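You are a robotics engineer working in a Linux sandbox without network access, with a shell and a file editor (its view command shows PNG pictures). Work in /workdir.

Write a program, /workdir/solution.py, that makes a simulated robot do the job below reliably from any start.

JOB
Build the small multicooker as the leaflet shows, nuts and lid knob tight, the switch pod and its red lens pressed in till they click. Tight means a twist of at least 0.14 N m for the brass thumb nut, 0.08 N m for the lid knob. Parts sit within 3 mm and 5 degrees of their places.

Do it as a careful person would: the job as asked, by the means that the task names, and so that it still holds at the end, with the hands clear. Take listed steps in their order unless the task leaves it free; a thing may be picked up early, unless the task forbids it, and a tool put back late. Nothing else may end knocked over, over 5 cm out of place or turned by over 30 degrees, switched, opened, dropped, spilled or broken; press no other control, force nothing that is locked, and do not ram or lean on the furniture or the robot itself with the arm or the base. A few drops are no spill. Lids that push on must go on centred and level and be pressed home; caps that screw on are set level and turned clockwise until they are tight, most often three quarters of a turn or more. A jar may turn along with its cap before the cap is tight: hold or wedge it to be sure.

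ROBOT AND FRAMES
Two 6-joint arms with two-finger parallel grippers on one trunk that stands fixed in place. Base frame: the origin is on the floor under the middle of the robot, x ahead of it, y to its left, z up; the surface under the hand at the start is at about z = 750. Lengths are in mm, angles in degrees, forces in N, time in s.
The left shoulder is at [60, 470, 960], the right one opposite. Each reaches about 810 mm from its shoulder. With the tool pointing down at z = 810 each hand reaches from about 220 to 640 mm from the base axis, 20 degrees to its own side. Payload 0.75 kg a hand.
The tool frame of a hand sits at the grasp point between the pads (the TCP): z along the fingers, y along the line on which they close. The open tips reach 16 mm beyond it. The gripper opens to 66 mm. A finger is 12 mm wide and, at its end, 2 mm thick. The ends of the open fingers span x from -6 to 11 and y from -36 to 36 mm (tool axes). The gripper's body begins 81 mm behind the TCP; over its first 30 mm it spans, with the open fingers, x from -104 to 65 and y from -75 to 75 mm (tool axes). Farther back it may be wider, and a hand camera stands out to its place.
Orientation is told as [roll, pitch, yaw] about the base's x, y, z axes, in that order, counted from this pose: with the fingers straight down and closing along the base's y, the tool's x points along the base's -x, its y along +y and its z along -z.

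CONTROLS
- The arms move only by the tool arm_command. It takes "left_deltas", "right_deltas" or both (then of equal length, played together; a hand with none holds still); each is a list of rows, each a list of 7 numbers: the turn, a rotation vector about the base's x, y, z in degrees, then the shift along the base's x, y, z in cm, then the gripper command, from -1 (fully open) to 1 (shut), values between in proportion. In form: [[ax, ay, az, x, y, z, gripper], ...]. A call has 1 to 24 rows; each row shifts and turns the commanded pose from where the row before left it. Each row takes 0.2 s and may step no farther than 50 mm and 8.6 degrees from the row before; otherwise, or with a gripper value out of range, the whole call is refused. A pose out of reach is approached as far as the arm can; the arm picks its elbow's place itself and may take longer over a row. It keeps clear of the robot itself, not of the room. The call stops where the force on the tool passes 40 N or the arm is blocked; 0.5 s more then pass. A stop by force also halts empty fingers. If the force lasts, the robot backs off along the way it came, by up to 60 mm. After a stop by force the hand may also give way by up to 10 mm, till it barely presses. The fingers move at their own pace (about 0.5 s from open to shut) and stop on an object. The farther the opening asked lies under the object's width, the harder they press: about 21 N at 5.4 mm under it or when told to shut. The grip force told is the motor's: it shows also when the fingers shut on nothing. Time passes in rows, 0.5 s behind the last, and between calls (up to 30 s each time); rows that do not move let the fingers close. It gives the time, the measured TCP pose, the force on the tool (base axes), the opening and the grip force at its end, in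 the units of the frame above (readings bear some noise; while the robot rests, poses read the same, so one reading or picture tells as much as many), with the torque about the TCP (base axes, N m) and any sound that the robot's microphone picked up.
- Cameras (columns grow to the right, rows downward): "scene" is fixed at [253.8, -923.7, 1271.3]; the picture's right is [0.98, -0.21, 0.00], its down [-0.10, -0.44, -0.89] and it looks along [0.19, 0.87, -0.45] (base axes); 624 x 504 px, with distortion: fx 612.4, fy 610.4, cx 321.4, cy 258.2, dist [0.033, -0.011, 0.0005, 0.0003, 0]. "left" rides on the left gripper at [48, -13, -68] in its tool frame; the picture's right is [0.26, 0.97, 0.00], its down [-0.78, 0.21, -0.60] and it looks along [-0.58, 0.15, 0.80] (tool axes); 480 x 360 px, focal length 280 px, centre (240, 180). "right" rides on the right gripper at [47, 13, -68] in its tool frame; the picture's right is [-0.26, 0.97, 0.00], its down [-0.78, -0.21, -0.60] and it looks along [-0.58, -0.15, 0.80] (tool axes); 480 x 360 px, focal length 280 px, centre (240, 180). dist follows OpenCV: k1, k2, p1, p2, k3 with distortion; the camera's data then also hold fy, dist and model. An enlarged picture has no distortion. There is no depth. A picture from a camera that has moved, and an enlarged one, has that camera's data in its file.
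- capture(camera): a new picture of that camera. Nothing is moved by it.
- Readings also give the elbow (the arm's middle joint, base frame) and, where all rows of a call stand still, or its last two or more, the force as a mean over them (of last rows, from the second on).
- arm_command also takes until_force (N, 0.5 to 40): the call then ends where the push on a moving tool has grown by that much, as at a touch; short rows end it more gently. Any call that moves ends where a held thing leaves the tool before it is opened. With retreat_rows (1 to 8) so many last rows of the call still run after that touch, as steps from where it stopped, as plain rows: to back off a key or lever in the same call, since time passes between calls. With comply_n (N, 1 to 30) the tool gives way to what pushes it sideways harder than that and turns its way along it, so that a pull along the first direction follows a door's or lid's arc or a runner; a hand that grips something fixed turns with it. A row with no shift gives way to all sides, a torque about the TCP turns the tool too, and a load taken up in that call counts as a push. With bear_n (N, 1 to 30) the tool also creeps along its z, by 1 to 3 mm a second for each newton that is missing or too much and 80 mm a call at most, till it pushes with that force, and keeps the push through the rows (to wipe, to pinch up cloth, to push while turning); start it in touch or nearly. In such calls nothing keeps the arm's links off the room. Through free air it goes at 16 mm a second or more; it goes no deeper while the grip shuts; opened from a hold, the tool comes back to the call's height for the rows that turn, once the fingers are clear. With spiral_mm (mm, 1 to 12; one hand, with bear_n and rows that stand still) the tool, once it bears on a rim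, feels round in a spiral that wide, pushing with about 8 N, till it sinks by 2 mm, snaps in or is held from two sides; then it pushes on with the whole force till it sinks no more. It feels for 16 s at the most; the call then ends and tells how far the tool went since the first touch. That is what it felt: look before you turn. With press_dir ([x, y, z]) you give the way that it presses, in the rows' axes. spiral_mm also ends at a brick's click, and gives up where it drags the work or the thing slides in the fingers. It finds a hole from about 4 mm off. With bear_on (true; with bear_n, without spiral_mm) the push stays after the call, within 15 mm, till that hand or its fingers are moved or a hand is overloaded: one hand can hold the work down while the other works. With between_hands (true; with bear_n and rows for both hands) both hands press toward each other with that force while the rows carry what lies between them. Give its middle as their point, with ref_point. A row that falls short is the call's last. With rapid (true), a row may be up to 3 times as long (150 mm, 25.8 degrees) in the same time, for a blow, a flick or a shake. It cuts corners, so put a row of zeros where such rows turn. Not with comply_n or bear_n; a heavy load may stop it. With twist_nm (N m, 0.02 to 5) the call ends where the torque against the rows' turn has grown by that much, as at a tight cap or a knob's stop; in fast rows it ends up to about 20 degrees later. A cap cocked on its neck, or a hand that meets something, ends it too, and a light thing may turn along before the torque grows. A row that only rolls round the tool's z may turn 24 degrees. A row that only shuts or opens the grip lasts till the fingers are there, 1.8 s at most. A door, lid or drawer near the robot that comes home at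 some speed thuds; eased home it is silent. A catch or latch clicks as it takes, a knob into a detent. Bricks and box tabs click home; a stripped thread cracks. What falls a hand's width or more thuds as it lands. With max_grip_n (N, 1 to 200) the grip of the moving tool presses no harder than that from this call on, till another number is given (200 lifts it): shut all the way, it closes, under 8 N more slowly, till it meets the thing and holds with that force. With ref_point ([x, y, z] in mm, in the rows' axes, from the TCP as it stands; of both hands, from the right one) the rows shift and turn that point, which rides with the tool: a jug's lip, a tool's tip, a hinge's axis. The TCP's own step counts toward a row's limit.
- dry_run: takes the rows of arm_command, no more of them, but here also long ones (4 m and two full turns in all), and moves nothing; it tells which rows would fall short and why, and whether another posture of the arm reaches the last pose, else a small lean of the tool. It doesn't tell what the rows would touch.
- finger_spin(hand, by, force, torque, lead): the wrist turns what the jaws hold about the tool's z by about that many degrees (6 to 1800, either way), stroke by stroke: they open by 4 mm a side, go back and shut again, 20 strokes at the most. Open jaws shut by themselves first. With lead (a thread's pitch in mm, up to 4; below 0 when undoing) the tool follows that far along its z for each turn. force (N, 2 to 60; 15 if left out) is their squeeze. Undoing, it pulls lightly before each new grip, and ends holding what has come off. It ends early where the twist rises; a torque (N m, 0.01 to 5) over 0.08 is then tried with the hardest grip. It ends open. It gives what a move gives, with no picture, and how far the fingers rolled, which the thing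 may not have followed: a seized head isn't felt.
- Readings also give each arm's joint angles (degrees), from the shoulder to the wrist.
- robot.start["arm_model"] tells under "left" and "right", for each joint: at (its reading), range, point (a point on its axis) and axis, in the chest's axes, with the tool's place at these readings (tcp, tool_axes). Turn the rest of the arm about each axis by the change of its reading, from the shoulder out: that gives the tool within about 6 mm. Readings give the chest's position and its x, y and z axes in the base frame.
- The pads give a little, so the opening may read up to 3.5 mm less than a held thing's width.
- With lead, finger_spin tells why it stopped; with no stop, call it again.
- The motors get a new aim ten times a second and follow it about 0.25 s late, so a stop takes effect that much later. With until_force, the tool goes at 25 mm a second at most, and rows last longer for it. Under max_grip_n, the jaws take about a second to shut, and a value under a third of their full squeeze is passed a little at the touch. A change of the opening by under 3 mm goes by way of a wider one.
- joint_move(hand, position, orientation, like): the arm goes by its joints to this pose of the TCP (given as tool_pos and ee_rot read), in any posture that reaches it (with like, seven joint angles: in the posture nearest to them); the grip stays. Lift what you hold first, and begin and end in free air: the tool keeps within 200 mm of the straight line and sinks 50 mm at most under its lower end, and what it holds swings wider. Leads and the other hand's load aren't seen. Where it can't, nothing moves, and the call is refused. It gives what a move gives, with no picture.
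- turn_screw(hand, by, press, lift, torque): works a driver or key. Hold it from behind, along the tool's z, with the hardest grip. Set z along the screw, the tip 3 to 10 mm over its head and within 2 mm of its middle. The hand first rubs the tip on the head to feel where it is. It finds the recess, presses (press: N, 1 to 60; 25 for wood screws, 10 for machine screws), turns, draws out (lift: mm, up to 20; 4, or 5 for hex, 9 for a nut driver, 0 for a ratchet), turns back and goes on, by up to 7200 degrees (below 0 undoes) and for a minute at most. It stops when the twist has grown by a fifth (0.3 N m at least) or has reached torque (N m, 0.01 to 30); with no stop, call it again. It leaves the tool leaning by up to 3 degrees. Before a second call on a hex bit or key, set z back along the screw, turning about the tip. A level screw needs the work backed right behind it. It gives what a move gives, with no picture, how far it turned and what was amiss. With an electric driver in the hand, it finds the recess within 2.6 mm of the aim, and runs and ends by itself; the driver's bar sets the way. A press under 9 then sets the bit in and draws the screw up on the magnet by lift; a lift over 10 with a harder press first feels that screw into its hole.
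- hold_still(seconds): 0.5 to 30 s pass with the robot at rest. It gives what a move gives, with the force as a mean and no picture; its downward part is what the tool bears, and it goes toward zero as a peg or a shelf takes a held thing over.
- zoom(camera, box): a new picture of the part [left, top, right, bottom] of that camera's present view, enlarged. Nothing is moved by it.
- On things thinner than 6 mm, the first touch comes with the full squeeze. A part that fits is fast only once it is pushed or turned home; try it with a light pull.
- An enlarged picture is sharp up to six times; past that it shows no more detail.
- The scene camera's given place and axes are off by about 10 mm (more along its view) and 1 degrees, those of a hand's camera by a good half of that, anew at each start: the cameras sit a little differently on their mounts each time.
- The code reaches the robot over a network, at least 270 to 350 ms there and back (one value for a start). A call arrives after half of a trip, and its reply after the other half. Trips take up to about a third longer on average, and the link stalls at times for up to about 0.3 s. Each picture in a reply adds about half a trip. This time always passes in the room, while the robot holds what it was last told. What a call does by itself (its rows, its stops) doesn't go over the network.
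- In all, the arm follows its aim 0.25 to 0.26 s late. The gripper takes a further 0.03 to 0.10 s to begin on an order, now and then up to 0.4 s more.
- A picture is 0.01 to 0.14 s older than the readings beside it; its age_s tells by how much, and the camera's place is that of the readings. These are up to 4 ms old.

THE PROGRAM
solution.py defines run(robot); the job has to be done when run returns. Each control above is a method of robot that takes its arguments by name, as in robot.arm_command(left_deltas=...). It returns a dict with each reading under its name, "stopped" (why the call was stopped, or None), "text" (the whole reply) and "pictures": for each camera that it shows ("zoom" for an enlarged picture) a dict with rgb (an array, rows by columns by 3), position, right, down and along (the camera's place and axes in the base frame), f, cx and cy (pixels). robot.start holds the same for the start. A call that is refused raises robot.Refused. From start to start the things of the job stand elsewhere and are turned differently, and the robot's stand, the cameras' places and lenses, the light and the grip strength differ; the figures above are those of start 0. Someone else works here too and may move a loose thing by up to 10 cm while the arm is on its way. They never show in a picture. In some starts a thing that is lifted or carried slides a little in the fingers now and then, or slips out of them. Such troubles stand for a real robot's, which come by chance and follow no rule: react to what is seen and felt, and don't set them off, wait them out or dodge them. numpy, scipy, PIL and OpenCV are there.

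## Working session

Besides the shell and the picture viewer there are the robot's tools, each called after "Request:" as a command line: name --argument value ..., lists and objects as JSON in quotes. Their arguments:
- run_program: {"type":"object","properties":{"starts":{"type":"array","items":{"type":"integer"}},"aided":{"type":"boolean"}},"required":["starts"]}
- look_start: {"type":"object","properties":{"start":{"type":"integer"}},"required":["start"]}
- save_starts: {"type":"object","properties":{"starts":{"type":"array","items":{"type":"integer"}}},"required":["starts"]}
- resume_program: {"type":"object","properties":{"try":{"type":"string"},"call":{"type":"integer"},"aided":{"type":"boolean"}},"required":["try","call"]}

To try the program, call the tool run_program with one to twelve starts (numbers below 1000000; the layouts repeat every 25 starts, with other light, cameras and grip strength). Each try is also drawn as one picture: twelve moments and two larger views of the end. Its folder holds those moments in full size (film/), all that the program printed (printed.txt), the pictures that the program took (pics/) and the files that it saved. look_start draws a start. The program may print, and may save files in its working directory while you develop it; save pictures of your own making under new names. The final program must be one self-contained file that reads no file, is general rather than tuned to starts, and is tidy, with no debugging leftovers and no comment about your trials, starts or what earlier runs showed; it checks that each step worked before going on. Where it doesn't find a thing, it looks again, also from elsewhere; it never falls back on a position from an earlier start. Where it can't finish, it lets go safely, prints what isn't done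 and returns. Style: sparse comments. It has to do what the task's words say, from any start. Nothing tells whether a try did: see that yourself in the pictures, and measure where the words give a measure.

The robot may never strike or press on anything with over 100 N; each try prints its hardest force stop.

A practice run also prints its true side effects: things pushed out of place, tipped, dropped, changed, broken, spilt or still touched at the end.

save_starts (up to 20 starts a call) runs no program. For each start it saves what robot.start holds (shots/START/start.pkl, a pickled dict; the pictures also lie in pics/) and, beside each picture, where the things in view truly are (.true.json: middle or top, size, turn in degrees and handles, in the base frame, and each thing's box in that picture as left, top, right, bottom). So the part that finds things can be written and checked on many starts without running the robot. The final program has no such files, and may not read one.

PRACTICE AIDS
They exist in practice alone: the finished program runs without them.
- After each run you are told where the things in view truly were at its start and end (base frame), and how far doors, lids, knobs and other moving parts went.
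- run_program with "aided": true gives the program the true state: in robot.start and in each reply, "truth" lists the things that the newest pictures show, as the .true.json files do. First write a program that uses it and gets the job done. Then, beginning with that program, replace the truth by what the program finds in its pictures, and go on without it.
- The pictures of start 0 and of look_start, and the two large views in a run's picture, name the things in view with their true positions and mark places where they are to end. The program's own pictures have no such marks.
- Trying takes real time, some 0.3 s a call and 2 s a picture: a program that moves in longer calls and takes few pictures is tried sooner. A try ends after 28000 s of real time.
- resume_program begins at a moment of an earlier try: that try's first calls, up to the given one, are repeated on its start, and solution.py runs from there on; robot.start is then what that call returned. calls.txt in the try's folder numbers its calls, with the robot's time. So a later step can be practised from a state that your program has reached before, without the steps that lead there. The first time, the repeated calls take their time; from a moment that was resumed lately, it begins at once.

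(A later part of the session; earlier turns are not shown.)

```bash
cd /workdir && cat src/h_plan.py
```

```text
# ---------------------------------------------------------------- planning

class Setback(Exception):
    """Something did not work out, and may be tried again."""


class Impasse(Setback):
    """There is no way to do something as things stand."""


def hover(T, share=1.0):
    """Where the tool waits before it goes to the pose T."""
    return shifted(T, share * (15 * EZ - 45 * T[..., :3, 2]))


def arm_balls(hand, T, balls):
    """The balls that ride on the tool at the poses T, and those of the forearm."""
    elbow, wrist = (p[..., None, :] for p in hand.chain.links(hand.readings_for(T))[3:5])
    forearm = wrist + np.linspace(0.15, 1, 6)[:, None] * (elbow - wrist)
    centres = np.concatenate([apply(T, balls[..., :3]), forearm], -2)
    radii = np.concatenate([balls[..., 3:], np.full(balls.shape[:-2] + (6, 1), 38.0)], -2)
    return np.concatenate([centres, np.broadcast_to(radii, centres.shape[:-1] + (1,))], -1)


def carried_balls(hand):
    balls = hand_balls(max(hand.width, hand.opening))
    if hand.held is None:
        return balls
    load = hand.held.kind.balls
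    return np.r_[balls, np.c_[apply(hand.hold, load[:, :3]), load[:, 3]]]


def strain(hand, T):
    """How awkward the tool poses T are for the arm: infinite where it cannot take them."""
    q = hand.readings_for(T)
    beyond = np.maximum(np.maximum([-120, -80, 50, 0, 30, -90] - q, q - [120, 58, 150, 0, 110, 90]), 0)
    cost = np.sum((beyond / [30, 6, 16, 60, 12, 35]) ** 2, -1) + (np.maximum(39 - q[..., 2], 0) / 4) ** 2
    return np.where(hand.allows(q, T), cost, np.inf)


def misgivings(world, hand, T):
    """What it costs that the tool poses T are like those with which the hand has failed."""
    cost = 0.0
    for failed in (U for h, U in world.shunned if h is hand):
        apart, turned = norm(T[..., :3, 3] - failed[:3, 3]), 3 - np.einsum("...ij,ij", T[..., :3, :3], failed[:3, :3])
        cost += 4 * np.exp(-(apart / 25) ** 2 - turned / 0.06) + 1.5 * np.exp(-(apart / 60) ** 2)
    return cost


def climb(hand, T, height):
    """Two poses over T: straight up while the elbow stays bent, then at the height and drawn in as far as need be."""
    rise, inward = max(height - T[2, 3], 0), unit((hand.chain.shoulder - T[:3, 3]) * [1, 1, 0])
    bent = np.clip(hand.readings_for(T)[2] - 12, 18, 30)
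    ups = shifted(T, np.linspace(rise, 0, 30)[:, None] * EZ)
    ins = shifted(ups[0], np.arange(0, 300, 5.0)[:, None] * inward)
    return [Ts[np.argmax(hand.readings_for(Ts)[:, 2] > bent)] for Ts in (ups, ins)]


def route(world, hand, goal, step):
    """Joint readings that lead up, across and down to the goal, no higher than need be."""
    balls = carried_balls(hand)

    def through(q, poses, pace, straight):
        way = [q]
        for k, T in enumerate(poses):
            if norm(gap(hand.tool_at(way[-1]), T)) > 2 or k == len(poses) - 1:
                leg = np.clip(hand.track(T, way[-1], pace, straight or k != len(poses) // 2), JOINT_LOW, JOINT_HIGH)
                way += [*leg, leg[-1]]
        return np.array(way)

    best = -np.inf, None
    for height in np.arange(min(hand.tool[2, 3], goal[2, 3]), 1150, 20.0):
        poses = climb(hand, hand.tool, height) + climb(hand, goal, height)[::-1]
        top, bent = hand.track(poses[0], straight=True)[-1], min(26, hand.readings_for(np.array(poses))[:, 2].min() - 1.5)
        for straight in (True, False)[hand.held is None:]:
            way = through(top, poses[1:], 15.0, straight)
            if np.abs(np.diff(way, axis=0)).max() < 20 and way[:, 2].min() > bent and hand.clears_stand(way).all():
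                least = world.room(arm_balls(hand, hand.tool_at(way), balls), [hand.held], 15.0).min()
                best = max(best, (least, poses, straight), key=lambda found: found[0])
        if best[0] > 12:
            break
    if best[0] < 2:
        raise Setback("there is no free way for the %s arm" % hand.name)
    way = through(hand.q, best[1], step, best[2])
    return np.r_[way[1:], hand.track(goal, way[-1], min(step, 30.0), True)]


def vantage(world, hands, point, distance, avoid=()):
    """The hand and the tool pose for a look at the point, along another line than those in `avoid`."""
    R = tool_axes(np.arange(0, 360, 20.0)[:, None], np.arange(-36, 37, 9.0)).reshape(-1, 3, 3)
    options = []
    for hand, far in itertools.product(hands, (1, 1.25, 1.6)):
        mount = hand.rig.cal.mount(hand.name)
        sight = R @ mount[:3, :3] @ unit(np.array([0, -0.15, 1]))
        T = pose(point - far * distance * sight - R @ mount[:3, 3], R)
        cost = strain(hand, T) + misgivings(world, hand, T) + ((np.degrees(np.arccos(-sight[:, 2])) - 18) / 14) ** 2 + 8 * (far - 1)
        cost += norm(hand.readings_for(T) - hand.q) / 150 + sum(4 * np.exp((sight @ line - 1) * 12) for line in avoid)
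        options += [(cost[k], hand, T[k], sight[k]) for k in np.nonzero(cost < np.inf)[0]]
    for _, hand, T, sight in sorted(options, key=lambda o: o[0]):
        if world.room(arm_balls(hand, T, hand_balls(FULL_OPEN)), within=25.0).min() > 20:
            return hand, T, sight
    raise Setback("a place cannot be looked at")


class Move:
    """One way to carry a part: the hand, its grip (a pose in the part's frame) and the pose that the part gets."""

    def __init__(self, hand, grip, goal, final):
        self.hand, self.grip, self.goal, self.final = hand, grip, goal, final


def lies_under(thing, points, margin):
    """Whether the thing is in the way of what has these points, as that comes down from above."""
    own, sides = apply(thing.T, thing.shape.points), ConvexHull(points[:, :2]).equations
    return np.any((own[:, 2] > points[:, 2].min() - 1) & ((own[:, :2] @ sides[:, :2].T + sides[:, 2]).max(1) < margin))


class Planner:
    """Finds how to get a part to a pose, setting it down on the way where the grip or the hand has to change.

    Other loose parts, unless they count as `fixed`, may be set aside first at a price.
    """
    DETOUR = 6.0

    def __init__(self, world, hands, thing, kept, fixed, grips=None):
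        self.world, self.hands, self.thing, self.kind, self.kept = world, hands, thing, thing.kind, kept
        self.holder = next((hand for hand in hands if hand.held is thing), None)
        self.grips = (grips or thing.kind.grips) + ([Grip(inv(self.holder.hold), self.holder.grip.width)] if self.holder else [])
        self.poses = np.array([grip.T for grip in self.grips])
        self.balls = np.array([hand_balls(grip.opening) for grip in self.grips])
        self.movable = [t for t in world.things if t.T is not None and t is not thing
                        and not (self.holder or t.built or t in fixed or t.kind.name == "base")]
        self.prices = np.array([np.inf] + [8 + t.shape.radius / 4 + 10 * (t.kind.name == "paddle") for t in self.movable])

    def crowding(self, hand, T, balls):
        """What it costs that the fixed things, and each movable one, are near as the hand goes to the poses T."""
        found = np.zeros((len(T), len(self.prices)))
        found[~hand.reaches(hover(T)), 0] = np.inf
        for poses in (T, hover(T, 0.25), hover(T, 0.6), hover(T), shifted(T, 25 * EZ)):
            for live in np.array_split(np.nonzero(found[:, 0] < np.inf)[0], len(T) // 200 + 1):
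                if len(live):
                    arm = arm_balls(hand, poses[live], balls[live])
                    room = np.array([self.world.room(arm, self.movable + [self.thing], 4.5)]
                                    + [room_from(t.shape, t.T, arm, 4.5) for t in self.movable])
                    bare = room + np.minimum(arm[..., 3] / 4, 5)
                    cost = np.where(bare > -1, ((4.5 - room) / 2) ** 2 + 50 * (bare < 1), np.inf)
                    found[live] = np.maximum(found[live], cost.max(2).T)
        return found

    def options(self, T, shifts=np.zeros((1, 3)), checked=True, lift=0.0, push=None, drop=0.0):
        """For the part at T moved by each shift: the cost of each hand and grip, and the look-alike turn to go with it.

        With `lift`, the part has to be fitted there from that far above; with `push`, the fingers are to close that way.
        """
        tools = shifted(T, drop * EZ) @ self.kind.alike[:, None] @ self.poses
        lowest = (np.einsum("sgk,gnk->sgn", tools[..., 2, :3], self.balls[..., :3]) - self.balls[..., 3]).min(2) + tools[..., 2, 3]
        ground = TABLE_Z if checked else apply(T, self.kind.hull)[:, 2].min()
        turn, index = np.nonzero((lowest > ground + 0.7) & (tools[..., 2, 2] < 0.05) & (np.abs(tools[..., 2, 1]) < 0.55))
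        tools = tools[turn, index]
        own = np.array([grip.cost for grip in self.grips])[index] + ((180 - tilt_of(tools)) / (15 if lift else 28)) ** 2 + 25 * tools[:, 2, 1] ** 2
        if push is not None:
            own += 100 * (1 - np.abs(tools[:, :3, 1] @ push)) + 4 * ((tools[:, :3, 3] - T[:3, 3]) @ push > 30)
        cost = np.full((len(shifts), len(self.hands), len(self.kind.alike), len(self.grips)), np.inf, np.float32)
        for h, hand in enumerate(self.hands if len(tools) else ()):
            poses = shifted(tools, shifts[:, None])
            found = own + strain(hand, poses) + misgivings(self.world, hand, poses)
            if lift:
                found += 2 * strain(hand, shifted(tools, lift * EZ))
            elif checked:
                found += strain(hand, shifted(tools, (32 if self.kind.name == "paddle" else 15) * EZ)) / 2
            live = np.nonzero(found[0] < np.inf)[0]
            if checked and len(live):
                found[0, live] += np.minimum(self.crowding(hand, tools[live], self.balls[index[live]]), self.prices).sum(1)
            cost[:, h, turn, index] = found
        return cost.min(2), cost.argmin(2)

    def first(self):
        """The options for taking the part from where it is."""
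        if self.holder is None:
            return [a[0] for a in self.options(self.thing.T)]
        cost = np.full((len(self.hands), len(self.grips)), np.inf)
        cost[self.hands.index(self.holder), -1] = 0
        return cost, np.zeros(cost.shape, int)

    def cheapest(self, cost, turn):
        """The hand and the grip of the cheapest of these options."""
        if cost.min() == np.inf:
            raise Impasse("no hand can get at the %s" % self.kind.name)
        h, g = np.unravel_index(cost.argmin(), cost.shape)
        return self.hands[h], Grip(self.kind.alike[turn[h, g]] @ self.poses[g], self.grips[g].width)

    def blockers(self, move):
        """The things that have to be set aside for the move, and the outlines of the room that it needs."""
        tools, balls = np.array([self.thing.T, move.goal]) @ move.grip.T, hand_balls(move.grip.opening)
        near = (self.crowding(move.hand, tools, np.array([balls] * 2)) > self.prices)[:, 1:].any(0)
        part = apply(move.goal, self.kind.hull)
        outlines = [np.vstack([centres + (balls[:, 3:] + 5) * out for out in ring_points(1, 0, 8)]) for centres in apply(tools, balls[:, :3])]
        return [t for t, blocks in zip(self.movable, near) if blocks or lies_under(t, part, 5)], outlines + [part]

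    def stopovers(self, T, shifts=np.zeros((1, 3)), checked=True):
        """The options for setting the part down at T moved by each shift, and the costs of taking it up again."""
        down, turn = self.options(T, shifts, checked, drop=self.kind.drop)
        return down, turn, self.options(T, shifts, checked)[0] if self.kind.drop else down

    def stages(self, rests):
        """Free places on the table: the part's poses there, their costs, and the options at each."""
        world, kind, found = self.world, self.kind, []
        small = [t for t in self.movable if t.shape.radius < 45 < kind.shape.radius]
        space, cleared = (world.open_space([self.thing] + gone, self.kept) for gone in ([], small))
        spots = world.spots(10.0).reshape(-1, 3)
        spots = spots[np.min([norm((spots - hand.chain.shoulder)[:, :2]) for hand in self.hands], 0) < 680]
        square = (spots[:, :2] // 60) @ [1, 100]
        for rest, yaw in ((rest, yaw) for rest in rests for yaw in kind.headings(rest, 30)):
            T = shifted(world.laid(kind, rot(2, yaw) @ rest, world.origin), -world.origin)
            outline = apply(T, kind.hull) * [1, 1, 0]
            outline = outline[cv2.convexHull(np.float32(outline[:, :2]), returnPoints=False)[:, 0]]
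            outline = np.vstack([outline[::len(outline) // 24 + 1] * k for k in np.linspace(0, 1, int(kind.shape.radius / 18) + 2)])
            free = space(spots[:, None] + outline).min(1)
            level = np.where(world.inset(spots) > 0, world.inset(spots[:, None] + 0.8 * outline).min(1),
                             -world.inset(spots[:, None] + outline).max(1)) > 8
            price = (np.maximum(45 - free, 0) / 20) ** 2 + 20 * (free < 12) + 0.5 * (spots[:, 2] < MAT_Z)
            price[~level | (cleared(spots[:, None] + outline).min(1) < 12)] = np.inf
            order = np.argsort(price)[:np.sum(price < np.inf)]
            chosen = order[np.unique(square[order], return_index=True)[1]]
            if len(chosen):
                options = self.stopovers(shifted(T, spots[chosen[0]]), spots[chosen] - spots[chosen[0]], False)
                found += zip(shifted(T, spots[chosen]), price[chosen], *options)
        return found

    def plan(self, goal, lift, screwed=False, aside=False):
        """The first move toward the goal; with `aside`, one that ends on the table."""
        last, last_turn = (a[0] for a in self.options(goal, checked=not aside, lift=lift))
        if screwed:
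            last[:, 1:] = np.inf
            elbows = np.array([hand.readings_for(goal @ self.poses[0])[2] for hand in self.hands])
            last[:, 0] += (np.maximum(62 - elbows, 0) / 6) ** 2
        first, first_turn = self.first

        def move(h, g, T, turn, final):
            before = self.kind.alike[first_turn[h, g]]
            grip = Grip(before @ self.poses[g], self.grips[g].width)
            return Move(self.hands[h], grip, T @ self.kind.alike[turn[h, g]] @ inv(before), final)

        direct = first + last + (np.inf if aside else 0)
        least, best = direct.min(), move(*np.unravel_index(direct.argmin(), direct.shape), goal, last_turn, True)
        bound = self.DETOUR + first.min() + last.min() + 2
        standing = [] if self.kind.name == "paddle" else self.kind.rests[:1]
        lying, upended = ([R for R in self.kind.rests if abs(R[2, 2] - z) < 0.1] for z in (0, -1))
        stages = []
        for rests, limit in ((standing, bound), (lying, bound + 20), (upended, 1e6)):
            if least > limit and rests:
                stages += self.stages(rests)
                found = self.detour(stages, first, last, least)
                if found:
                    least, best = found[0], move(*found[1:], False)
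        if least == np.inf:
            raise Impasse("no hand can take the %s to its place" % self.kind.name)
        return best

    def detour(self, stages, first, last, limit):
        """The cheapest way over the stages, if under the limit: its cost, then hand, grip, pose and turns of its first move."""
        if not stages:
            return None
        poses, price, down, turn, up = (np.array(column) for column in zip(*stages))
        checked = np.zeros(len(poses), bool)
        for _ in range(120):
            ahead, chain = last, []
            for _ in range(3):
                onward = (up + ahead).reshape(len(up), -1)
                landing = down + (onward.min(1) + price + self.DETOUR)[:, None, None]
                chain.append((landing.argmin(0), landing.min(0) < last, onward.argmin(1)))
                ahead = np.minimum(last, landing.min(0))
            total = first + landing.min(0)
            if not total.min() < limit:
                return None
            h, g = held = np.unravel_index(total.argmin(), total.shape)
            used = []
            for stage, staged, onward in chain[::-1]:
                if used and not staged[held]:
                    break
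                used.append(stage[held])
                held = np.unravel_index(onward[used[-1]], total.shape)
            if checked[used].all():
                return total.min(), h, g, shifted(poses[used[0]], self.kind.drop * EZ), turn[used[0]]
            for k in set(used) - set(np.nonzero(checked)[0]):
                down[k], turn[k], up[k] = (a[0] for a in self.stopovers(poses[k]))
                checked[k] = True
                price += ~checked * np.maximum(1 - norm(poses[:, :3, 3] - poses[k, :3, 3]) / 150, 0)
        return None


def swept_gap(points, start, sites):
    """How far each point stays from the base as it slides from the pose `start` to each of the sites."""
    gaps = []
    for centre, radius in (([0, 0, 0], 87), ([-108, 0, 0], 38)):
        a, run = apply(start, centre)[:2], (apply(sites, [centre])[:, :, :2] - apply(start, centre)[:2])
        share = np.clip(np.sum((points[:, :2] - a) * run, -1) / (np.sum(run * run, -1) + 1e-9), 0, 1)
        gaps.append(norm(points[:, :2] - a - share[..., None] * run) - radius)
    return np.minimum(*gaps)


def in_the_way(thing, start, sites):
    """For each site, whether the thing would hinder the base on its way there."""
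    points = apply(thing.T, thing.kind.hull[::len(thing.kind.hull) // 40 + 1])
    return (norm(sites[:, :3, 3] - start[:3, 3]) > 5) & (swept_gap(points, start, sites).min(1) < 8)


def choose_site(world, hands, fixed):
    """A pose for the base in which one arm reaches the posts and the lid's knob with its tool upright."""
    start = world.all("base")[0].T
    steps = np.array(list(itertools.product(range(-90, 61, 10), range(-345, 346, 15), range(-24, 25, 12))), float)
    sites = pose(start[:3, 3] + steps * [1, 1, 0], rot(2, steps[:, 2]) @ start[:3, :3])
    tools = pose(apply(sites, [(*post, 66) for post in POSTS] + [(0, 0, 180)]), tool_axes(0))
    elbows = [hand.readings_for(tools)[..., 2].min(1) for hand in hands]
    cost = np.min([np.where(e > 34, (np.maximum(60 - e, 0) / 9) ** 2, np.inf) for e in elbows], 0)
    cost += norm(steps[:, :2]) / 100 + (steps[:, 2] / 24) ** 2 + 2 * steps.any(1)
    cost[(world.inset(sites[:, :3, 3]) < 95) | (world.inset(apply(sites, [(-108, 0, 0)])[:, 0]) < 5)] = np.inf
    sites, cost = sites[cost < np.inf], cost[cost < np.inf]
    fixtures = FIXTURES.points[::20] + world.origin
    cost[swept_gap(fixtures, start, sites).min(1) < 8] += 100
    for thing in world.things:
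        name, apart = thing.kind.name, norm((sites[:, :3, 3] - thing.middle)[:, :2])
        if name == "paddle":
            cost += (np.maximum(200 - apart, 0) / 25) ** 2
        elif name != "base":
            shut_in = (apart < 100 + 0.8 * thing.shape.radius) & (name not in ("spring", "spacer", "plate", "nut", "thermostat"))
            blocks = in_the_way(thing, start, sites)
            cost += (blocks | shut_in) * (1.5 + (thing.shape.radius / 35) ** 2 + 10 * (name == "shell")) + 100 * blocks * (thing in fixed)
    return sites[cost.argmin()]
```

```bash
cd /workdir && cat src/e_rig.py && cat tools/dbg.py
```

```text
# ---------------------------------------------------------------- the arms

PLAY = np.array([0.26, 0.73, 0.48, 0.12, 0.1, 0.33])
SAG = np.array([0, 0.17, 0.115, 0, 0, 0])
NOISE = np.array([0.12, 0.2, 0.3, 0.35, 0.5, 0.4])
FULL_OPEN = 66.0
# Balls on the tool that the robot keeps out of the corner (x, z) of its own stand.
GUARD = np.array([(x, side * y, z, radius) for side in (1, -1) for x, y, z, radius in (
    (3, 35, 4, 22), (0, 38, -46, 40), (0, 56, -88, 34), (51, 13, -79, 23), (-98, 11, -111, 26))], float)
STAND_CORNER = np.array([173.0, 833.0])


class Hand:
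    """One arm. Poses given to it and told by it are true ones, not readings.

    `aim` is where the joints would come to rest but for their friction, which acts like play.
    """

    def __init__(self, rig, name):
        self.rig, self.name = rig, name
        self.chain = rig.cal.chains[name]
        self.read(rig.robot.start)
        self.aim, self.lessons = self.q, 0
        self.drift = np.eye(4)
        self.width = FULL_OPEN
        self.held = self.hold = self.taken = self.grip = None

    def read(self, reply):
        roll, pitch, yaw = reply[self.name + "_ee_rot"]
        told = pose(reply[self.name + "_tool_pos"], rot(2, yaw) @ rot(1, pitch) @ rot(0, roll) @ rot(1, 180))
        angles = np.delete(reply[self.name + "_joint angles"], 2)
        T, trust = self.chain.forward(angles), np.array([1, 1, 1, 0.1, 0.1, 0.1])
        J = self.chain.jacobian(angles, T[:3, 3])[0]
        self.q = angles + np.linalg.solve(J.T * trust @ J + np.eye(6), J.T * trust @ gap(T, told))
        self.opening = reply[self.name + "_opening"]
        self.squeeze = reply[self.name + "_grasp_force"]
        self.spin, self.twist = self.chain.side * self.q[5], -T[:3, 2] @ reply[self.name + "_wrist_torque"]

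    def tool_at(self, q):
        return self.drift @ self.chain.forward(q + self.rig.cal.joint_errors(self.name, q.reshape(-1, 6)[-1]))

    @property
    def tool(self):
        return self.tool_at(self.q)

    @property
    def camera(self):
        return self.tool @ self.rig.cal.mount(self.name)

    @property
    def gripping(self):
        return self.opening > max(self.grip.width - 6, 0.4 * self.grip.width)

    def readings_for(self, T):
        """The joint readings at which the tool truly has the poses T."""
        q = self.chain.inverse(inv(self.drift) @ T)
        return q - self.rig.cal.joint_errors(self.name, q.reshape(-1, 6)[-1])

    def clears_stand(self, q):
        balls = apply(self.chain.forward(q), GUARD[:, :3])
        return np.all(norm(np.maximum(balls[..., ::2] - STAND_CORNER, 0)) > GUARD[:, 3], -1)

    def allows(self, q, T):
        """Whether the arm can take the readings q, which are those of the poses T."""
        within = np.array(np.all((q > JOINT_LOW + 0.5) & (q < JOINT_HIGH - 0.5), -1))
        near = within & np.all(T[..., ::2, 3] < STAND_CORNER + 150, -1)
        within[near] = self.clears_stand(q[near])
        return within

    def reaches(self, T):
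        return self.allows(self.readings_for(T), T)

    def track(self, goal, start=None, step=45.0, straight=False):
        """Joint readings, one for each row, from `start` to the true pose `goal`."""
        q0 = self.q if start is None else start
        share = np.linspace(0, 1, 25)[:, None]
        if straight:
            origin = self.tool_at(q0)
            whole = gap(origin, goal) * share
            turns = Rotation.from_rotvec(whole[:, :3], degrees=True).as_matrix()
            way = self.readings_for(pose(origin[:3, 3] + whole[:, 3:], turns @ origin[:3, :3]))
            way += (1 - share) * (q0 - way[0])
        else:
            way = q0 + share * (self.readings_for(goal) - q0)
        poses = self.chain.forward(way)
        turns = Rotation.from_matrix(poses[1:, :3, :3] @ np.swapaxes(poses[:-1, :3, :3], 1, 2)).magnitude()
        cost = np.maximum(norm(np.diff(poses[:, :3, 3], axis=0)) / step, np.degrees(turns) / min(7.2, 1 + step / 3))
        cost = np.r_[0, np.cumsum(cost + 1e-6)]
        marks = np.linspace(0, cost[-1], int(np.ceil(cost[-1])) + 1)[1:]
        return np.stack([np.interp(marks, cost, way[:, j]) for j in range(6)], -1)

    def steadied(self, way, point):
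        """The way with those of the big joints at rest that would hardly turn; the others keep `point` on course."""
        still = np.r_[np.abs(way - self.q).max(0)[:3] < [0.13, 0.2, 0.12], [False] * 3]
        J = self.chain.jacobian(way[-1], point)[0] * np.array([0.8, 0.8, 0.8, 1, 1, 0.6])[:, None]
        skipped = (way - self.q) * still
        return way - skipped + skipped @ (np.linalg.pinv(J * ~still) @ J).T

    def command(self, aim):
        return self.chain.forward(aim - SAG * self.chain.jacobian(aim, EZ)[1])

    def rows_for(self, way):
        """Rows that lead the joints along `way`, each joint's play being taken up as it turns."""
        aim, at, rows = self.aim, self.q, []
        last = self.command(aim)
        for q in way:
            moved = np.abs(q - at) > 0.03
            aim, at = np.where(moved, q + PLAY * np.sign(q - at), aim), np.where(moved, q, at)
            step = gap(last, self.command(aim))
            parts = int(max(norm(step[:3]) / 8.5, norm(step[3:]) / 49.5)) + 1
            rows += [self.row(step / parts)] * parts
            last = nudged(last, step)
        return rows, aim, at

    def row(self, step=np.zeros(6)):
        return [float(v) for v in (*step[:3], *step[3:] / 10, 1 - 2 * self.width / FULL_OPEN)]


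class Rig:
    """The robot: moves the hands and takes pictures."""

    def __init__(self, robot):
        self.robot = robot
        model = robot.start["arm_model"]
        chest = np.round(robot.start["chest position"])
        self.cal = Calibration({name: Chain(side, chest + model[name]["point"][1])
                                for name, side in (("left", -1), ("right", 1))})
        self.hands = [Hand(self, name) for name in ("left", "right")]
        self.snapped, self.pops = False, 0

    def take(self, reply):
        self.snapped |= "snap" in str(reply.get("heard"))
        self.pops += "pop" in str(reply.get("heard"))
        for hand in self.hands:
            if hand.name + "_tool_pos" in reply:
                hand.read(reply)
        return reply

    def send(self, rows, **options):
        """Plays the rows of each hand; returns why that was cut short, or None."""
        count = max(len(r) for r in rows.values())
        rows = {hand: r + [hand.row()] * (count - len(r)) for hand, r in rows.items()}
        for first in range(0, count, 24):
            reply = self.take(self.robot.arm_command(**{hand.name + "_deltas": r[first:first + 24] for hand, r in rows.items()},
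                                                     **options))
            short = np.array(re.findall(r"short by ([\d.]+) mm and ([\d.]+) deg", reply["text"]), float).reshape(-1, 2)
            if reply["stopped"] or np.any(short > [4, 2]):
                for hand in rows:
                    hand.aim, hand.lessons = hand.q, 0
                return reply["stopped"] or "a pose is out of reach"
        return None

    def follow(self, ways, rest=1, touching=False, **options):
        """Leads each hand along its joint readings; unless it may be touching something, learns from where it ends."""
        plans = {hand: hand.rows_for(way) for hand, way in ways.items()}
        stopped = self.send({hand: plan[0] + [hand.row()] * rest for hand, plan in plans.items()}, **options)
        for hand, (_, aim, at) in plans.items():
            if not stopped:
                hand.lessons += not touching
                gain, miss = max(0.25, 1 / (hand.lessons + 0.3)), np.clip(hand.q - at, -1.5, 1.5)
                lesson = gain * miss + 0.8 * (1 - gain) * (miss - np.clip(miss, -NOISE, NOISE))
                hand.aim = aim if touching else aim + lesson * (np.abs(aim - hand.aim) > 0.01)
        return stopped

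    def line(self, hand, goal, step=12.0, point=None, **options):
        way = hand.track(goal, step=step, straight=True)
        return self.follow({hand: hand.steadied(way, apply(goal, 12 * EZ) if point is None else point)}, **options)

    def roll(self, hand, to, pace, **options):
        """Turns the last joint alone, clockwise toward greater angles."""
        by = to - hand.chain.side * hand.aim[5]
        count = int(abs(by) / pace) + 1
        stopped = self.send({hand: [hand.row(np.r_[hand.command(hand.aim)[:3, 2] * by / count, 0, 0, 0])] * count}, **options)
        if not stopped:
            hand.aim = np.r_[(hand.aim if hand.held else hand.q)[:5], hand.chain.side * to]
        return stopped

    def bear_down(self, hand, by):
        """Aims the tool `by` mm lower with the shoulder alone; the other joints' friction keeps it from pushing sideways."""
        lift = max(hand.aim[1], hand.q[1] + PLAY[1]) + np.degrees(by / norm((hand.tool[:3, 3] - hand.chain.shoulder)[:2]))
        last, hand.aim = hand.command(hand.aim), np.r_[hand.aim[0], lift, hand.aim[2:]]
        return self.send({hand: [hand.row(gap(last, hand.command(hand.aim))), hand.row()]})

    def set_fingers(self, hand, width, slack=False):
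        """Sets the opening; with `slack`, first takes all strain out of the arm."""
        rows = []
        if slack:
            rows, hand.aim = [hand.row(gap(hand.command(hand.aim), hand.command(hand.q)))], hand.q
        hand.width = float(np.clip(width, 0, FULL_OPEN))
        self.send({hand: rows + [hand.row()]})
        if hand.opening < hand.width - 3 or (hand.opening > hand.width + 3 and hand.squeeze < 10):
            self.send({hand: [hand.row()] * 3})

    def shoot(self, hand, box=None):
        if box is None:
            return self.take(self.robot.capture(camera=hand.name))["pictures"][hand.name]
        return self.take(self.robot.zoom(camera=hand.name, box=[float(v) for v in box]))["pictures"]["zoom"]

    def locate(self, hand, picture, learn=True):
        """Corrects the hand's pose by the grid in the picture; tells whether that could be done."""
        camera = self.cal.locate(hand.name, hand.q, picture, learn)
        if camera is not None:
            hand.drift = camera @ inv(self.cal.camera(hand.name, hand.q)[0])
        return camera is not None
import pickle as _pk, time as _tm, base64 as _b64, traceback as _tb
class Quit(BaseException): pass
def quit_(): raise Quit()
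LOG=[]; NOW=[0]; CALL=[0]; STOP=99; RESUME=None
np.set_printoptions(suppress=True,precision=1,linewidth=200)
_out=open('trace.txt','w')
def say(*a): print('%4d'%CALL[0],*a,file=_out,flush=True)
_print=print
def print(*a,**k):
    _print(*a,**k)
    if 'file' not in k: say('##',*a)
TRUTH={}
class Counting:
    def __init__(s,r): s._r=r; s.start=r.start; s.Refused=r.Refused
    def __getattr__(s,n):
        def f(**k):
            CALL[0]+=1; r=getattr(s._r,n)(**k); s.last=r; NOW[0]=r.get('time_s',NOW[0])
            for t in r.get('truth') or []: TRUTH.setdefault(t['name'],{}).setdefault(CALL[0],[]).append(t)
            if r.get('stopped'): say('STOPPED',n,r['stopped'])
            snd=[l for l in r['text'].split('\n') if any(w in l.lower() for w in ('sound','heard','click','thud','crack'))]
            if snd: say('SOUND',repr(r.get('heard')))
            return r
        return f
def state(job):
    W=job.world
    return dict(call=CALL[0],x=job.rig.cal.x,P=job.rig.cal.P,hands=[((h.aim,h.lessons),h.drift,h.width,job.white[h],W.things.index(h.held) if h.held else None,h.hold,(h.grip.T,h.grip.width) if h.grip else None) for h in job.hands],origin=W.origin,things=[(t.T,t.built) for t in W.things],leaflet=W.leaflet.corners if W.leaflet else None,site=job.site,kept=job.kept,done=job.done,lens={n:{k:(v if k!='rgb' else v.shape) for k,v in p.items()} for n,p in job.rig.robot.start['pictures'].items()},model=job.rig.robot.start['arm_model'])
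def restore(job,S):
    job.rig.cal.x,job.rig.cal.P=S['x'],S['P']; W=job.world=World(S['origin']); W.leaflet=Block(PALE,S['leaflet']) if S['leaflet'] is not None else None
    for t,(T,b) in zip(W.things,S['things']): t.T,t.built,t.loose,t.clicked=T,b,b and t.kind.name in ('pot','lid','knob'),b and t.kind.name in ('pod','lens')
    for h,(aim,drift,width,white,held,hold,grip) in zip(job.hands,S['hands']):
        (h.aim,h.lessons),h.drift,h.width,job.white[h],h.hold=aim,drift,width,white,hold; h.taken=hold; h.held=None if held is None else W.things[held]; h.grip=Grip(*grip) if grip else None
    job.site,job.kept,job.done=S['site'],S['kept'],S['done']; CALL[0]=S['call']
def hook(cls,name,after=None,before=None):
    f=getattr(cls,name)
    def g(self,*a,**k):
        c=before(self,*a,**k) if before else None
        r=f(self,*a,**k)
        if after: after(self,r,c,*a,**k)
        return r
    setattr(cls,name,g)
def save(job,tag):
    _pk.dump(state(job),open('state_%d.pkl'%CALL[0],'wb')); say('=====',tag,'t=%.0f cpu=%.0f wall=%.0f'%(NOW[0],_tm.process_time(),_tm.time()-T0))
def _view(self,v,c,hand,picture,camera):
    v.call=CALL[0]; W=self.world
    LOG.append(dict(call=picture.get('call',CALL[0]),hand=hand.name,camera=camera,f=v.f,middle=v.middle,white=v.white,opening=hand.opening,tool=camera@inv(self.rig.cal.mount(hand.name)),held=W.things.index(hand.held) if hand.held else None,hold=hand.hold,q=hand.q,things=[t.T for t in W.things] if W else None))
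hook(Worker,'view_of',_view)
hook(Rig,'shoot',lambda s,r,c,*a,**k:r.update(call=CALL[0]))
hook(Worker,'travel',lambda s,r,c,h,G:say('travel',h.name,G[:3,3].round(),'err',gap(G,h.tool)))
hook(Worker,'settle',lambda s,r,c,h,*a,**k:say('  settle',r,CALL[0]-c),lambda *a,**k:CALL[0])
hook(Worker,'confirm',lambda s,r,c,t,h:say('confirm',t.kind.name,r,gap(c,t.T),'tilt %.0f'%tilt_of(t.T),'drift',gap(inv(h.drift)@h.tool,h.tool)),lambda s,t,h:t.T)
hook(Worker,'size_up',lambda s,r,c,h,*a:say('  size_up %.2f'%r.share,'len %d'%r.length,gap(inv(h.grip.T),h.hold),'open %.1f'%h.opening))
hook(Worker,'pick',lambda s,r,c,t,m:say('picked',r,'open %.1f of %.1f'%(m.hand.opening,m.grip.width)),lambda s,t,m:say('PICK',t.kind.name,m.hand.name,t.middle.round(),'tilt %.0f'%(180-tilt_of(t.T@m.grip.T)),'->','seat' if m.final else m.goal[:3,3].round(),'tilt %.0f'%(180-tilt_of(m.goal@m.grip.T))))
hook(Worker,'find',lambda s,r,c,ts,*a:say('found',[(t.kind.name,*t.middle.round().astype(int).tolist(),round(tilt_of(t.T))) for t in ts]))
hook(Job,'build',lambda s,r,c,st:say('built',st.name,truth_of(s,st)),lambda s,st:(save(s,st.name),s.done<STOP or quit_()))
hook(Job,'place_base',lambda s,r,c:say('site',s.site[:3,3],heading(s.site[:3,0]).round(1),'origin',s.world.origin),lambda s:save(s,'base'))
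_demand=demand
import sys as _sys
def _tr(fr,ev,arg):
    if ev=='call' and fr.f_code.co_name=='inspect':
        def loc(fr,ev,arg):
            L=fr.f_locals
            if 'off' in L and L['off'] is not LASTOFF[0]: LASTOFF[0]=L['off']; say('inspect %.2f/%.2f'%(L['seated'].share,L['fit'].share),gap(L['seat'],L['seated'].T)[2:],L['off'])
            return loc
        return loc
LASTOFF=[None]
_inspect=Job.inspect
def _insp(s,*a):
    _sys.settrace(_tr)
    try: return _inspect(s,*a)
    finally: _sys.settrace(None)
Job.inspect=_insp
hook(Job,'find_cooker',lambda s,r,c,*a:say('  cooker %.2f/%.2f'%(SNAPS[-4].share,max(SNAPS[-2].share,SNAPS[-1].share)),'len %d'%SNAPS[-1].length,gap(c,s.base.T)[2:]),lambda s,*a:s.world.all('base')[0].T)
STRICT=99; SETBACKS=[0]
def _strict(s):
    SETBACKS[0]+=1
    if SETBACKS[0]>STRICT: raise Quit()
def _strict2(s):
    e=_sys.exc_info()[1]
    if isinstance(e,Quit): raise e
    if not isinstance(e,Setback): say(_tb.format_exc()[-1200:])
    _strict(s)
hook(Job,'regain',None,_strict2)
hook(Job,'line_up',lambda s,r,c,st,h,*a:say('lined up',gap(r,h.tool@h.hold)))
hook(Job,'wiggle',lambda s,r,c,h,seat,z,rad:say('  wiggle',rad,z,gap(seat,h.tool@h.hold)))
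_refine=refine; LAST=[None]
def refine(*a,**k):
    LAST[0]=_refine(*a,**k); return LAST[0]
hook(Job,'find_parent',lambda s,r,c,st,*a:say('  parent %.2f'%SNAPS[-1].share,'len %d'%SNAPS[-1].length,gap(c,r)),lambda s,st,*a:s.world.all(st.parent)[0].T@st.seat)
def _line(s,r,c,h,G,*a,**k):
    if k.get('touching'): say('  touch',gap(G,h.tool),'F',s.robot.last.get(h.name+'_contact_force'))
hook(Rig,'line',_line)
JL=[]
def _fb(s,ways,**k): return {h:(h.q,h.aim)+h.rows_for(w) for h,w in ways.items()}
def _fa(s,r,c,ways,**k):
    for h,w in ways.items(): JL.append(dict(call=CALL[0],hand=h.name,q0=c[h][0],aim0=c[h][1],rows=c[h][2],aim=c[h][3],at=c[h][4],way=w,q=h.q,learnt=h.aim,k=k,stopped=r,held=h.held is not None,t=NOW[0]))
hook(Rig,'follow',_fa,_fb)
_detect=detect
def detect(w,t,*a,**k):
    r=_detect(w,t,*a,**k)
    if r[0]<.45: say('  detect',t.kind.name,'%.2f'%r[0],None if r[1] is None else r[1][:3,3].round())
    return r
_search=search
def search(w,kind,views,spot,others,before=None):
    r=_search(w,kind,views,spot,others,before)
    if before is not None and r[1]: say('  search %.2f share %.2f'%(r[0],r[1].share))
    return r
def run(robot):
    global T0; T0=_tm.time()
    robot=Counting(robot)
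    if RESUME:
        S=_pk.loads(_b64.b64decode(RESUME)); robot.start=dict(robot.start,arm_model=S['model'],pictures={n:dict(p,rgb=np.zeros(p['rgb'],np.uint8)) for n,p in S['lens'].items()})
    job=Job(robot)
    if RESUME: restore(job,S)
    try: main(job)
    except Setback as e: print('Not done:',e)
    except Quit: pass
    except Exception: print(_tb.format_exc()[-900:])
    finally:
        _pk.dump(LOG,open('log.pkl','wb')); _pk.dump(JL,open('joints.pkl','wb'))
        if job.world: save(job,'end')
        _print('done',job.done,'calls',CALL[0],'t=%.0f cpu=%.0f wall=%.0f'%(NOW[0],_tm.process_time(),_tm.time()-T0))
def main(job):
    try: job.work()
    except Exception as e: print('Not done:',e); job.regain()
    job.insist(job.withdraw); end_report(job)
hook(Rig,'roll',lambda s,r,c,h,to,pace,**k:(pace<23 or k) and say('  roll %.0f->%.0f tw %.2f'%(c,h.spin,h.twist),'open',h.opening,'F',s.robot.last.get(h.name+'_contact_force')),lambda s,h,*a,**k:h.spin)
hook(Job,'regrip',lambda s,r,c,w,spin,off:say('regrip %.2f'%LAST[0].share,'h %.1f'%(w.left/360),'z %.1f'%(LAST[0].T[2,3]-c[2,3]),'moved',gap(c,s.seat(w.step))[3:5],'in hand',w.hand.hold[:3,3],w.hand.opening,'t %.0f'%NOW[0]),lambda s,w,*a:s.seat(w.step))
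_snap=snap; SNAPS=[]
def snap(*a,**k):
    SNAPS.append(_snap(*a,**k)); return SNAPS[-1]
hook(Job,'off_axis',lambda s,r,c,t:say('  off axis',t.kind.name,r[:2]))
_hunt=hunt
def hunt(*a,**k):
    SNAPS.append(_hunt(*a,**k)); return SNAPS[-1]

NAMES=dict(spring='spring',spacer='spacer',plate='heating plate',nut='thumb nut',thermostat='thermostat',shell='shell',pod='switch pod',lens='lens',pot='black pot',lid='steel lid',knob='knob',cup='drip cup',holder='paddle holder',paddle='rice paddle',base='base')
def truth_off(job,name,T):
    recs=[(c,v) for n,d in TRUTH.items() if NAMES[name] in n for c,v in d.items()]
    if not recs: return None
    c,v=max(recs,key=lambda r:r[0]); P=KINDS[name].shape.points; want=apply(T,(P.min(0)+P.max(0))/2)
    t=min(v,key=lambda t:norm(np.array(t['centre'])-want)); n=KINDS[name].turns
    yaw=0 if n==24 else ((t['yaw']+90-heading(T[:3,0]))+180/n)%(360/n)-180/n
    return (np.array(t['centre'])-want)@T[:3,:3],t['tilt'],yaw,CALL[0]-c
def truth_of(job,st):
    r=truth_off(job,st.name,job.base.T@seat_in_base(st.parent)@st.seat)
    return '' if r is None else 'TRUE %s tilt %s yaw %.0f age %d'%r
def end_report(job):
    if not TRUTH: return
    for c in ('left','right','scene'): job.rig.robot.capture(camera=c)
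    out=[]; ref=truth_off(job,'shell',job.base.T@seat_in_base('shell')); ref=ref[0] if job.done>9 else 0
    for st in [None]+STEPS[:job.done]:
        r=truth_off(job,st.name,job.base.T@seat_in_base(st.parent)@st.seat) if st else truth_off(job,'base',job.base.T)
        if not r or r[3]>400 or (st and st.name in('plate','spacer','nut') and abs(r[0][2])<2): continue
        r=(r[0]-ref,)+r[1:]
        say('END',st.name if st else 'base',r)
        if r and (norm(r[0])>2.4 or 3<r[1]<177 or abs(r[2])>3): out.append('%s %s t%s y%.0f a%d'%(st.name if st else 'base',*r))
    _print('OFF',out)
hook(Worker,'press',lambda s,r,c,t:say('PRESSED',t.kind.name,r))
hook(Job,'gauge',lambda s,r,c,*a:say('  gauge',r))
```

```bash
cd /workdir && cat src/g_world.py
```

```text
# ---------------------------------------------------------------- what is where

class Thing:
    """A part and its pose, which is None while it is lost; `last` then tells where it was."""

    def __init__(self, kind, T=None):
        self.kind, self.shape, self.T = kind, kind.shape, T
        self.built, self.loose, self.clicked, self.last = False, False, False, None

    @property
    def middle(self):
        return apply(self.T, self.kind.middle)

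    def lose(self, where):
        self.T, self.last = None, np.r_[where[:2], MAT_Z]


class World:
    """The mat, the fixtures and the parts; `shunned` holds the hands and tool poses with which something has failed."""

    def __init__(self, origin):
        self.origin = origin
        self.things = [Thing(kind) for kind in KINDS.values() for _ in range(COUNTS[kind.name])]
        self.obstacles = [(MAT, pose(origin))]
        self.leaflet, self.shunned = None, []

    def all(self, name):
        return [thing for thing in self.things if thing.kind.name == name]

    def solids(self, skip=()):
        return [(FIXTURES, pose(self.origin))] + [(t.shape, t.T) for t in self.things if t.T is not None and t not in skip]

    def inset(self, points):
        """How far inside the mat's edge the points lie."""
        p = np.asarray(points)[..., :2] - self.origin[:2]
        return np.minimum(p - MAT_LOW, MAT_HIGH - p).min(-1)

    def floor(self, points):
        return np.where(self.inset(points) > 0, MAT_Z, TABLE_Z)

    def decks(self, point):
        """The heights of those built parts under the point on which a small part can lie."""
        return [t.T[2, 3] + z for name, radius, z in (("base", 77, 20.0), ("plate", 50, 14.0)) for t in self.all(name)
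                if t.built and norm((point - t.T[:3, 3])[:2]) < radius]

    def spots(self, pitch):
        """Points all over that part of the table on which things may lie."""
        xs, ys = np.meshgrid(np.arange(-212, 250, pitch), np.arange(-580, 581, pitch), indexing="ij")
        points = np.stack([xs, ys, 0 * xs], -1) + self.origin
        points[..., 2] = self.floor(points)
        return points

    def open_space(self, skip, kept):
        """A function that tells how far points on the table lie from anything there and from the outlines `kept`."""
        spots = self.spots(3.0)
        free = np.pad(np.ones(np.array(spots.shape[:2]) - 2, np.uint8), 1)

        def cells(points):
            return (points - spots[0, 0])[..., [1, 0]] / 3.0

        outlines = [apply(T, piece.edges[:, :3]) for shape, T in self.solids(skip) for piece in shape.pieces]
        for outline in outlines + list(kept) + [self.leaflet.corners]:
            cv2.fillConvexPoly(free, cv2.convexHull(cells(outline).round().astype(np.int32)), 0)
        space = cv2.distanceTransform(free, cv2.DIST_L2, 5) * 3.0
        return lambda points: sample(space, cells(points) + 0.5)

    def laid(self, kind, R, xy):
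        """The pose in which a part with the axes R rests with its middle over xy."""
        T = pose(np.r_[xy[:2], 0] - R @ kind.middle, R)
        points = apply(T, kind.shape.points)
        return shifted(T, EZ * np.max(self.floor(points) - points[:, 2]))

    def fence_leaflet(self):
        """Keeps the hands out of the place behind the parts where the leaflet leans."""
        points = np.vstack([apply(t.T, t.kind.hull) for t in self.things if t.T is not None]) - self.origin
        front = max(208, points[np.abs(points[:, 1]) < 280, 0].max(initial=0) + 8)
        corners = mirrored([(front, 300, -12), (front + 115, 300, 260), (front + 400, 300, 260), (front + 400, 300, -12)])
        self.leaflet = Block(PALE, corners + self.origin)

    def room(self, balls, skip=(), within=12.0):
        """The room that each ball has, counted up to `within`."""
        (x, y, z), r = np.moveaxis(balls[..., :3], -1, 0), balls[..., 3]
        found = np.minimum.reduce([r + within, z - TABLE_Z, np.maximum(x - 140, z - 860),
                                   np.maximum(np.hypot(x - 60, np.abs(y) - 470) - 105, z - 1000)]) - r
        if self.leaflet:
            found = np.minimum(found, self.leaflet.distance(balls[..., :3].reshape(-1, 3)).reshape(r.shape) - r)
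        for shape, T in self.obstacles + self.solids(skip):
            found = np.minimum(found, room_from(shape, T, balls, within))
        return found


def room_from(shape, T, balls, within):
    """The room that the shape at T leaves each ball, counted up to `within`."""
    found, centre = np.full(balls.shape[:-1], within), apply(T, shape.centre)
    near = sum((balls[..., k] - centre[k]) ** 2 for k in range(3)) < (shape.radius + within + balls[..., 3]) ** 2
    if near.any():
        balls = balls[near]
        found[near] = shape.distance(apply(inv(T), balls[:, :3]), balls[:, 3] + within) - balls[:, 3]
    return found


# ---------------------------------------------------------------- finding things in pictures

def find_mat(views, lines_at):
    """The origin of the mat: that crossing of its grid which puts its edges where they show."""
    share = np.linspace(0.03, 0.97, 24)[:, None]
    corners = np.array([MAT_LOW, (MAT_HIGH[0], MAT_LOW[1]), MAT_HIGH, (MAT_LOW[0], MAT_HIGH[1])])
    edge = np.vstack([a + share * (b - a) for a, b in zip(corners, np.roll(corners, -1, 0))])
    inward = np.repeat([(0, 1), (-1, 0), (0, -1), (1, 0)], len(share), 0)
    origins = np.array(list(itertools.product(range(5, 15), range(-6, 7)))) * GRID + lines_at - [3.8, 8.9]
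    score = np.zeros(len(origins))
    for view, side in itertools.product(views, (1, -1)):
        xy = origins[:, None] + edge + side * 20 * inward
        uv = view.project(np.dstack([xy, np.full(xy.shape[:2], MAT_Z)]))
        score += side * np.sum((view.likeness(BLUE, uv) - 0.4) * view.frames(uv), 1)
    return np.r_[origins[score.argmax()], MAT_Z]


def colour_share(shape, T, views, others=()):
    """How well the colours in the pictures agree with the shape at T."""
    pick = np.arange(0, len(shape.skin), len(shape.skin) // 150 + 1)
    points, normals = apply(T, shape.skin[pick, :3] + 0.4 * shape.skin[pick, 3:]), shape.skin[pick, 3:] @ T[:3, :3].T
    total, weights = 0.0, 1e-6
    for view in views:
        weight = np.maximum(np.sum(unit(view.camera[:3, 3] - points) * normals, 1), 0)
        weight *= view.shows(points, [(shape, T)] + list(others))
        for colour in set(shape.colours[pick]):
            total += np.sum(view.likeness(colour, view.project(points)) * weight * (shape.colours[pick] == colour))
        weights += weight.sum()
    return total / weights


def proposals(world, kind, views, others, near, within):
    """Places, the likeliest first, where the pictures show the colours of this kind of part."""
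    shape = kind.shape
    pitch = np.clip(shape.radius / 4, 4, 10)
    spots = world.spots(pitch)
    wanted = norm(spots - near)[..., None] < within if near is not None else np.ones(spots.shape[:2] + (1,), bool)
    spots, best = spots[wanted[..., 0]], np.full(wanted.shape[:2], -1.0)
    masks = [view.free.copy() for view in views]
    for (view, mask), (other, T) in itertools.product(zip(views, masks), others):
        for piece in other.pieces:
            view.cover(apply(T, piece.edges[::3, :3]), mask)
    for rest in kind.rests[:2]:
        top = np.nonzero((shape.skin[:, 3:] @ rest[2] > 0.3) & ~shape.blocks(shape.skin[:, :3] + 0.3 * shape.skin[:, 3:], 2000 * rest[2]))[0]
        top = top[np.linspace(0, len(top) - 1, int(np.clip(shape.radius / 2, 6, 30))).astype(int)]
        lowest = (kind.hull @ rest[2]).min()
        inner = (shape.skin[top, :3] - kind.middle) @ rest.T
        inner[:, 2] = shape.skin[top, :3] @ rest[2] - lowest
        inner = (rot(2, 137.5 * np.arange(len(top)) - heading(inner)) @ inner[..., None])[..., 0]
        outer = ring_points(norm(inner[:, :2]).max() + 0.6 * inner[:, 2].max() + 5, inner[:, 2].mean(), 6)
        colours = np.r_[shape.colours[top], np.full(6, np.bincount(shape.colours[top]).argmax())]
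        signs = np.r_[np.full(len(top), 1 / len(top)), np.full(6, -0.6 / 6)]
        total, weights = np.zeros(len(spots)), np.zeros(len(spots))
        for view, mask in zip(views, masks):
            seen = np.nonzero(sample(mask, view.project(spots + EZ * inner[:, 2].mean())))[0]
            uv = view.project(spots[seen, None] + np.r_[inner, outer])
            free = sample(mask, uv)
            value = sum((view.likeness(c, uv[:, colours == c]) * free[:, colours == c]) @ signs[colours == c] for c in set(colours))
            weight = (view.f / norm(spots[seen] - view.camera[:3, 3])) ** 2
            total[seen] += weight * value
            weights[seen] += weight * (free[:, :len(top)].mean(1))
        best[wanted[..., 0]] = np.maximum(best[wanted[..., 0]], total / (weights + 0.3))
    peaks = (best >= cv2.dilate(best, np.ones((7, 7)))) & (best > 0.12)
    return world.spots(pitch)[peaks][np.argsort(-best[peaks])]


def best_views(views, point, radius, others, count=3):
    points = point + np.r_[ring_points(0.7 * radius, 0, 8), [EZ * radius / 2]]
    worth = np.array([view.shows(points, others).mean() * view.scale(point) ** 0.7 for view in views])
    return [views[k] for k in np.argsort(-worth)[:count] if worth[k] > 0.3 * worth.max()]


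def stances(world, kind, spot):
    """The poses in which the part may rest about the spot, in groups, each with its likelihood and sway."""
    inset, reach = world.inset(spot), norm(kind.hull[:, :2]).max()
    levels = [z for z, there in ((MAT_Z, inset > -12), (TABLE_Z, inset < -3)) if there] + world.decks(spot)
    downhill = unit(np.array([world.inset(spot - e) - world.inset(spot + e) for e in np.eye(3)]))
    steepest = min(np.degrees(np.arctan(1.2 * (MAT_Z - TABLE_Z) / reach)), 30)
    tilts = np.linspace(0, steepest, 3 if steepest > 12 else 2)[1:] if -reach - 5 < inset < 12 else ()
    for k, rest in enumerate(kind.rests):
        Rs = rot(2, kind.headings(rest, 10 if kind.shape.radius > 50 else 24 if kind.round else 15)) @ rest
        for z in levels:
            Ts = pose(spot * [1, 1, 0] - Rs @ kind.middle, Rs)
            yield shifted(Ts, EZ * (z - (kind.hull @ rest[2]).min() - Ts[0, 2, 3])), (1, 0.8, 0.7)[min(k, 2)], kind.sway
        for tilt in tilts if k < 2 else ():
            yield [world.laid(kind, rotvec(tilt * np.cross(EZ, downhill)) @ R, spot) for R in Rs], (0.9, 0.7)[k], 4.0


def evidence(shape, views, T, offsets, blurred):
    """How much speaks for the shape at T shifted by each offset, when it may lie `blurred` mm off."""
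    total = 0.0
    for view in views:
        level = int(np.clip(np.round(np.log2(blurred * view.scale(apply(T, shape.centre)))), 0, 4))
        on, whole = view.support(view.lines(shape, T, most=200), T, offsets, level)
        total = total + on - 0.25 * whole
    return total


def hunt(shape, views, T, spread, others, reach):
    """As `snap`, but also from the likeliest level shifts within reach, lest the lines catch on the wrong edges."""
    offsets = np.array(list(itertools.product(*[np.linspace(-reach, reach, 13)] * 2, [0])))
    scores = np.float32(evidence(shape, views, T, offsets, reach / 8)).reshape(13, 13)
    peaks = np.nonzero((scores >= cv2.dilate(scores, np.ones((3, 3)))).ravel())[0]
    fits = [refine(shape, views, shifted(T, offsets[k]), T, spread, others, 1.0) for k in peaks[np.argsort(-scores.ravel()[peaks])[:3]]]
    return max(fits + [snap(shape, views, T, spread, others, 0.6 * reach)], key=lambda fit: fit.share)


def merit_of(shape, fit, views, others):
    least = 2.5 * shape.radius * views[0].scale(fit.T[:3, 3])
    return fit.share * colour_share(shape, fit.T, views, others) ** 0.4 * fit.length / np.hypot(fit.length, least)


def search(world, kind, views, spot, others, before=None):
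    """The merit and the best fit of this kind of part about the spot, be it as `before` or resting in any way."""
    shape = kind.shape
    others = [(s, T) for s, T in others if norm(apply(T, s.centre) - spot) < s.radius + shape.radius + 120]
    views = best_views(views, spot + kind.middle / 2 if before is None else apply(before, kind.middle), shape.radius, others)
    if not views:
        return 0.0, None
    pitch = np.clip(shape.radius / 8, 2, 4.5)
    offsets = np.array(list(itertools.product(*[np.arange(-4, 5) * pitch] * 2, [0])))

    def settled(T, likely, sway):
        spread = about(spread_of([sway, sway, 8], [5, 5, 0.5 + 0.4 * sway]), T, apply(T, shape.centre))
        fit = refine(shape, views, T, T, spread, others, 1.6 * pitch)
        if fit.share > 0.25:
            fit = refine(shape, views, fit.T, T, spread, others, 0.7 * pitch)
        return (fit.share - 0.3) * fit.length * likely, fit, likely, sway

    tries = []
    for Ts, likely, sway in stances(world, kind, spot):
        scores = np.array([evidence(shape, views[:2], T, offsets, 0.6 * pitch) for T in Ts])
        for rank, k in enumerate(np.argsort(-scores.max(1))[:2]):
            tries.append((scores[k].max() * likely * 0.8 ** rank, shifted(Ts[k], offsets[scores[k].argmax()]), likely, sway))
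    tries.sort(key=lambda t: -t[0])
    found = [settled(*t[1:]) for t in tries[:1] + [t for t in tries[1:5] if t[0] > 0.5 * tries[0][0]]]
    if before is not None:
        found.append(settled(before, 1.1, 0.4 if tilt_of(before) < 2 else 3.0))
    _, fit, likely, sway = max(found, key=lambda f: f[0])
    if not kind.round and tilt_of(fit.T) < 35 and fit.share > 0.25:
        Ts = fit.T @ pose((0, 0, 0), rot(2, kind.headings(np.eye(3), 200 / shape.radius)))
        scores = np.array([evidence(shape, views, T, np.zeros((1, 3)), 2.0)[0] for T in Ts])
        peaks = np.nonzero((scores >= np.roll(scores, 1)) & (scores >= np.roll(scores, -1)))[0]
        found += [settled(Ts[k], likely, sway) for k in peaks[np.argsort(-scores[peaks])[:3]]]
    fit = max(found, key=lambda f: f[0])[1]
    return merit_of(shape, fit, views, others), fit


def about(spread, T, pivot):
    """The covariance of the pose T from one whose turns are about the pivot."""
    lever = np.eye(6)
    lever[3:, :3] = np.radians(np.cross(np.eye(3), T[:3, 3] - pivot)).T
    return lever @ spread @ lever.T


def detect(world, thing, views, near=None, within=0.0, tries=5):
    """Looks for a part in the pictures, away from the other parts; returns its merit and pose."""
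    others, best = world.solids([thing]), (0.0, None)
    spots = list(proposals(world, thing.kind, views, others, near, within)[:tries])
    for spot in spots if near is None else [np.r_[near[:2], world.floor(near)]] + spots:
        merit, fit = search(world, thing.kind, views, spot, others)
        if merit > best[0]:
            points = apply(fit.T, thing.shape.points[::7])
            depth = -np.min([s.distance(apply(inv(T), points), 0) for s, T in others], 0)
            if (depth.max() < 4 and np.mean(depth > 0.5) < 0.12) or thing.kind.name == "paddle":
                best = merit, fit.T
        if best[0] > 0.4:
            break
    return best
```

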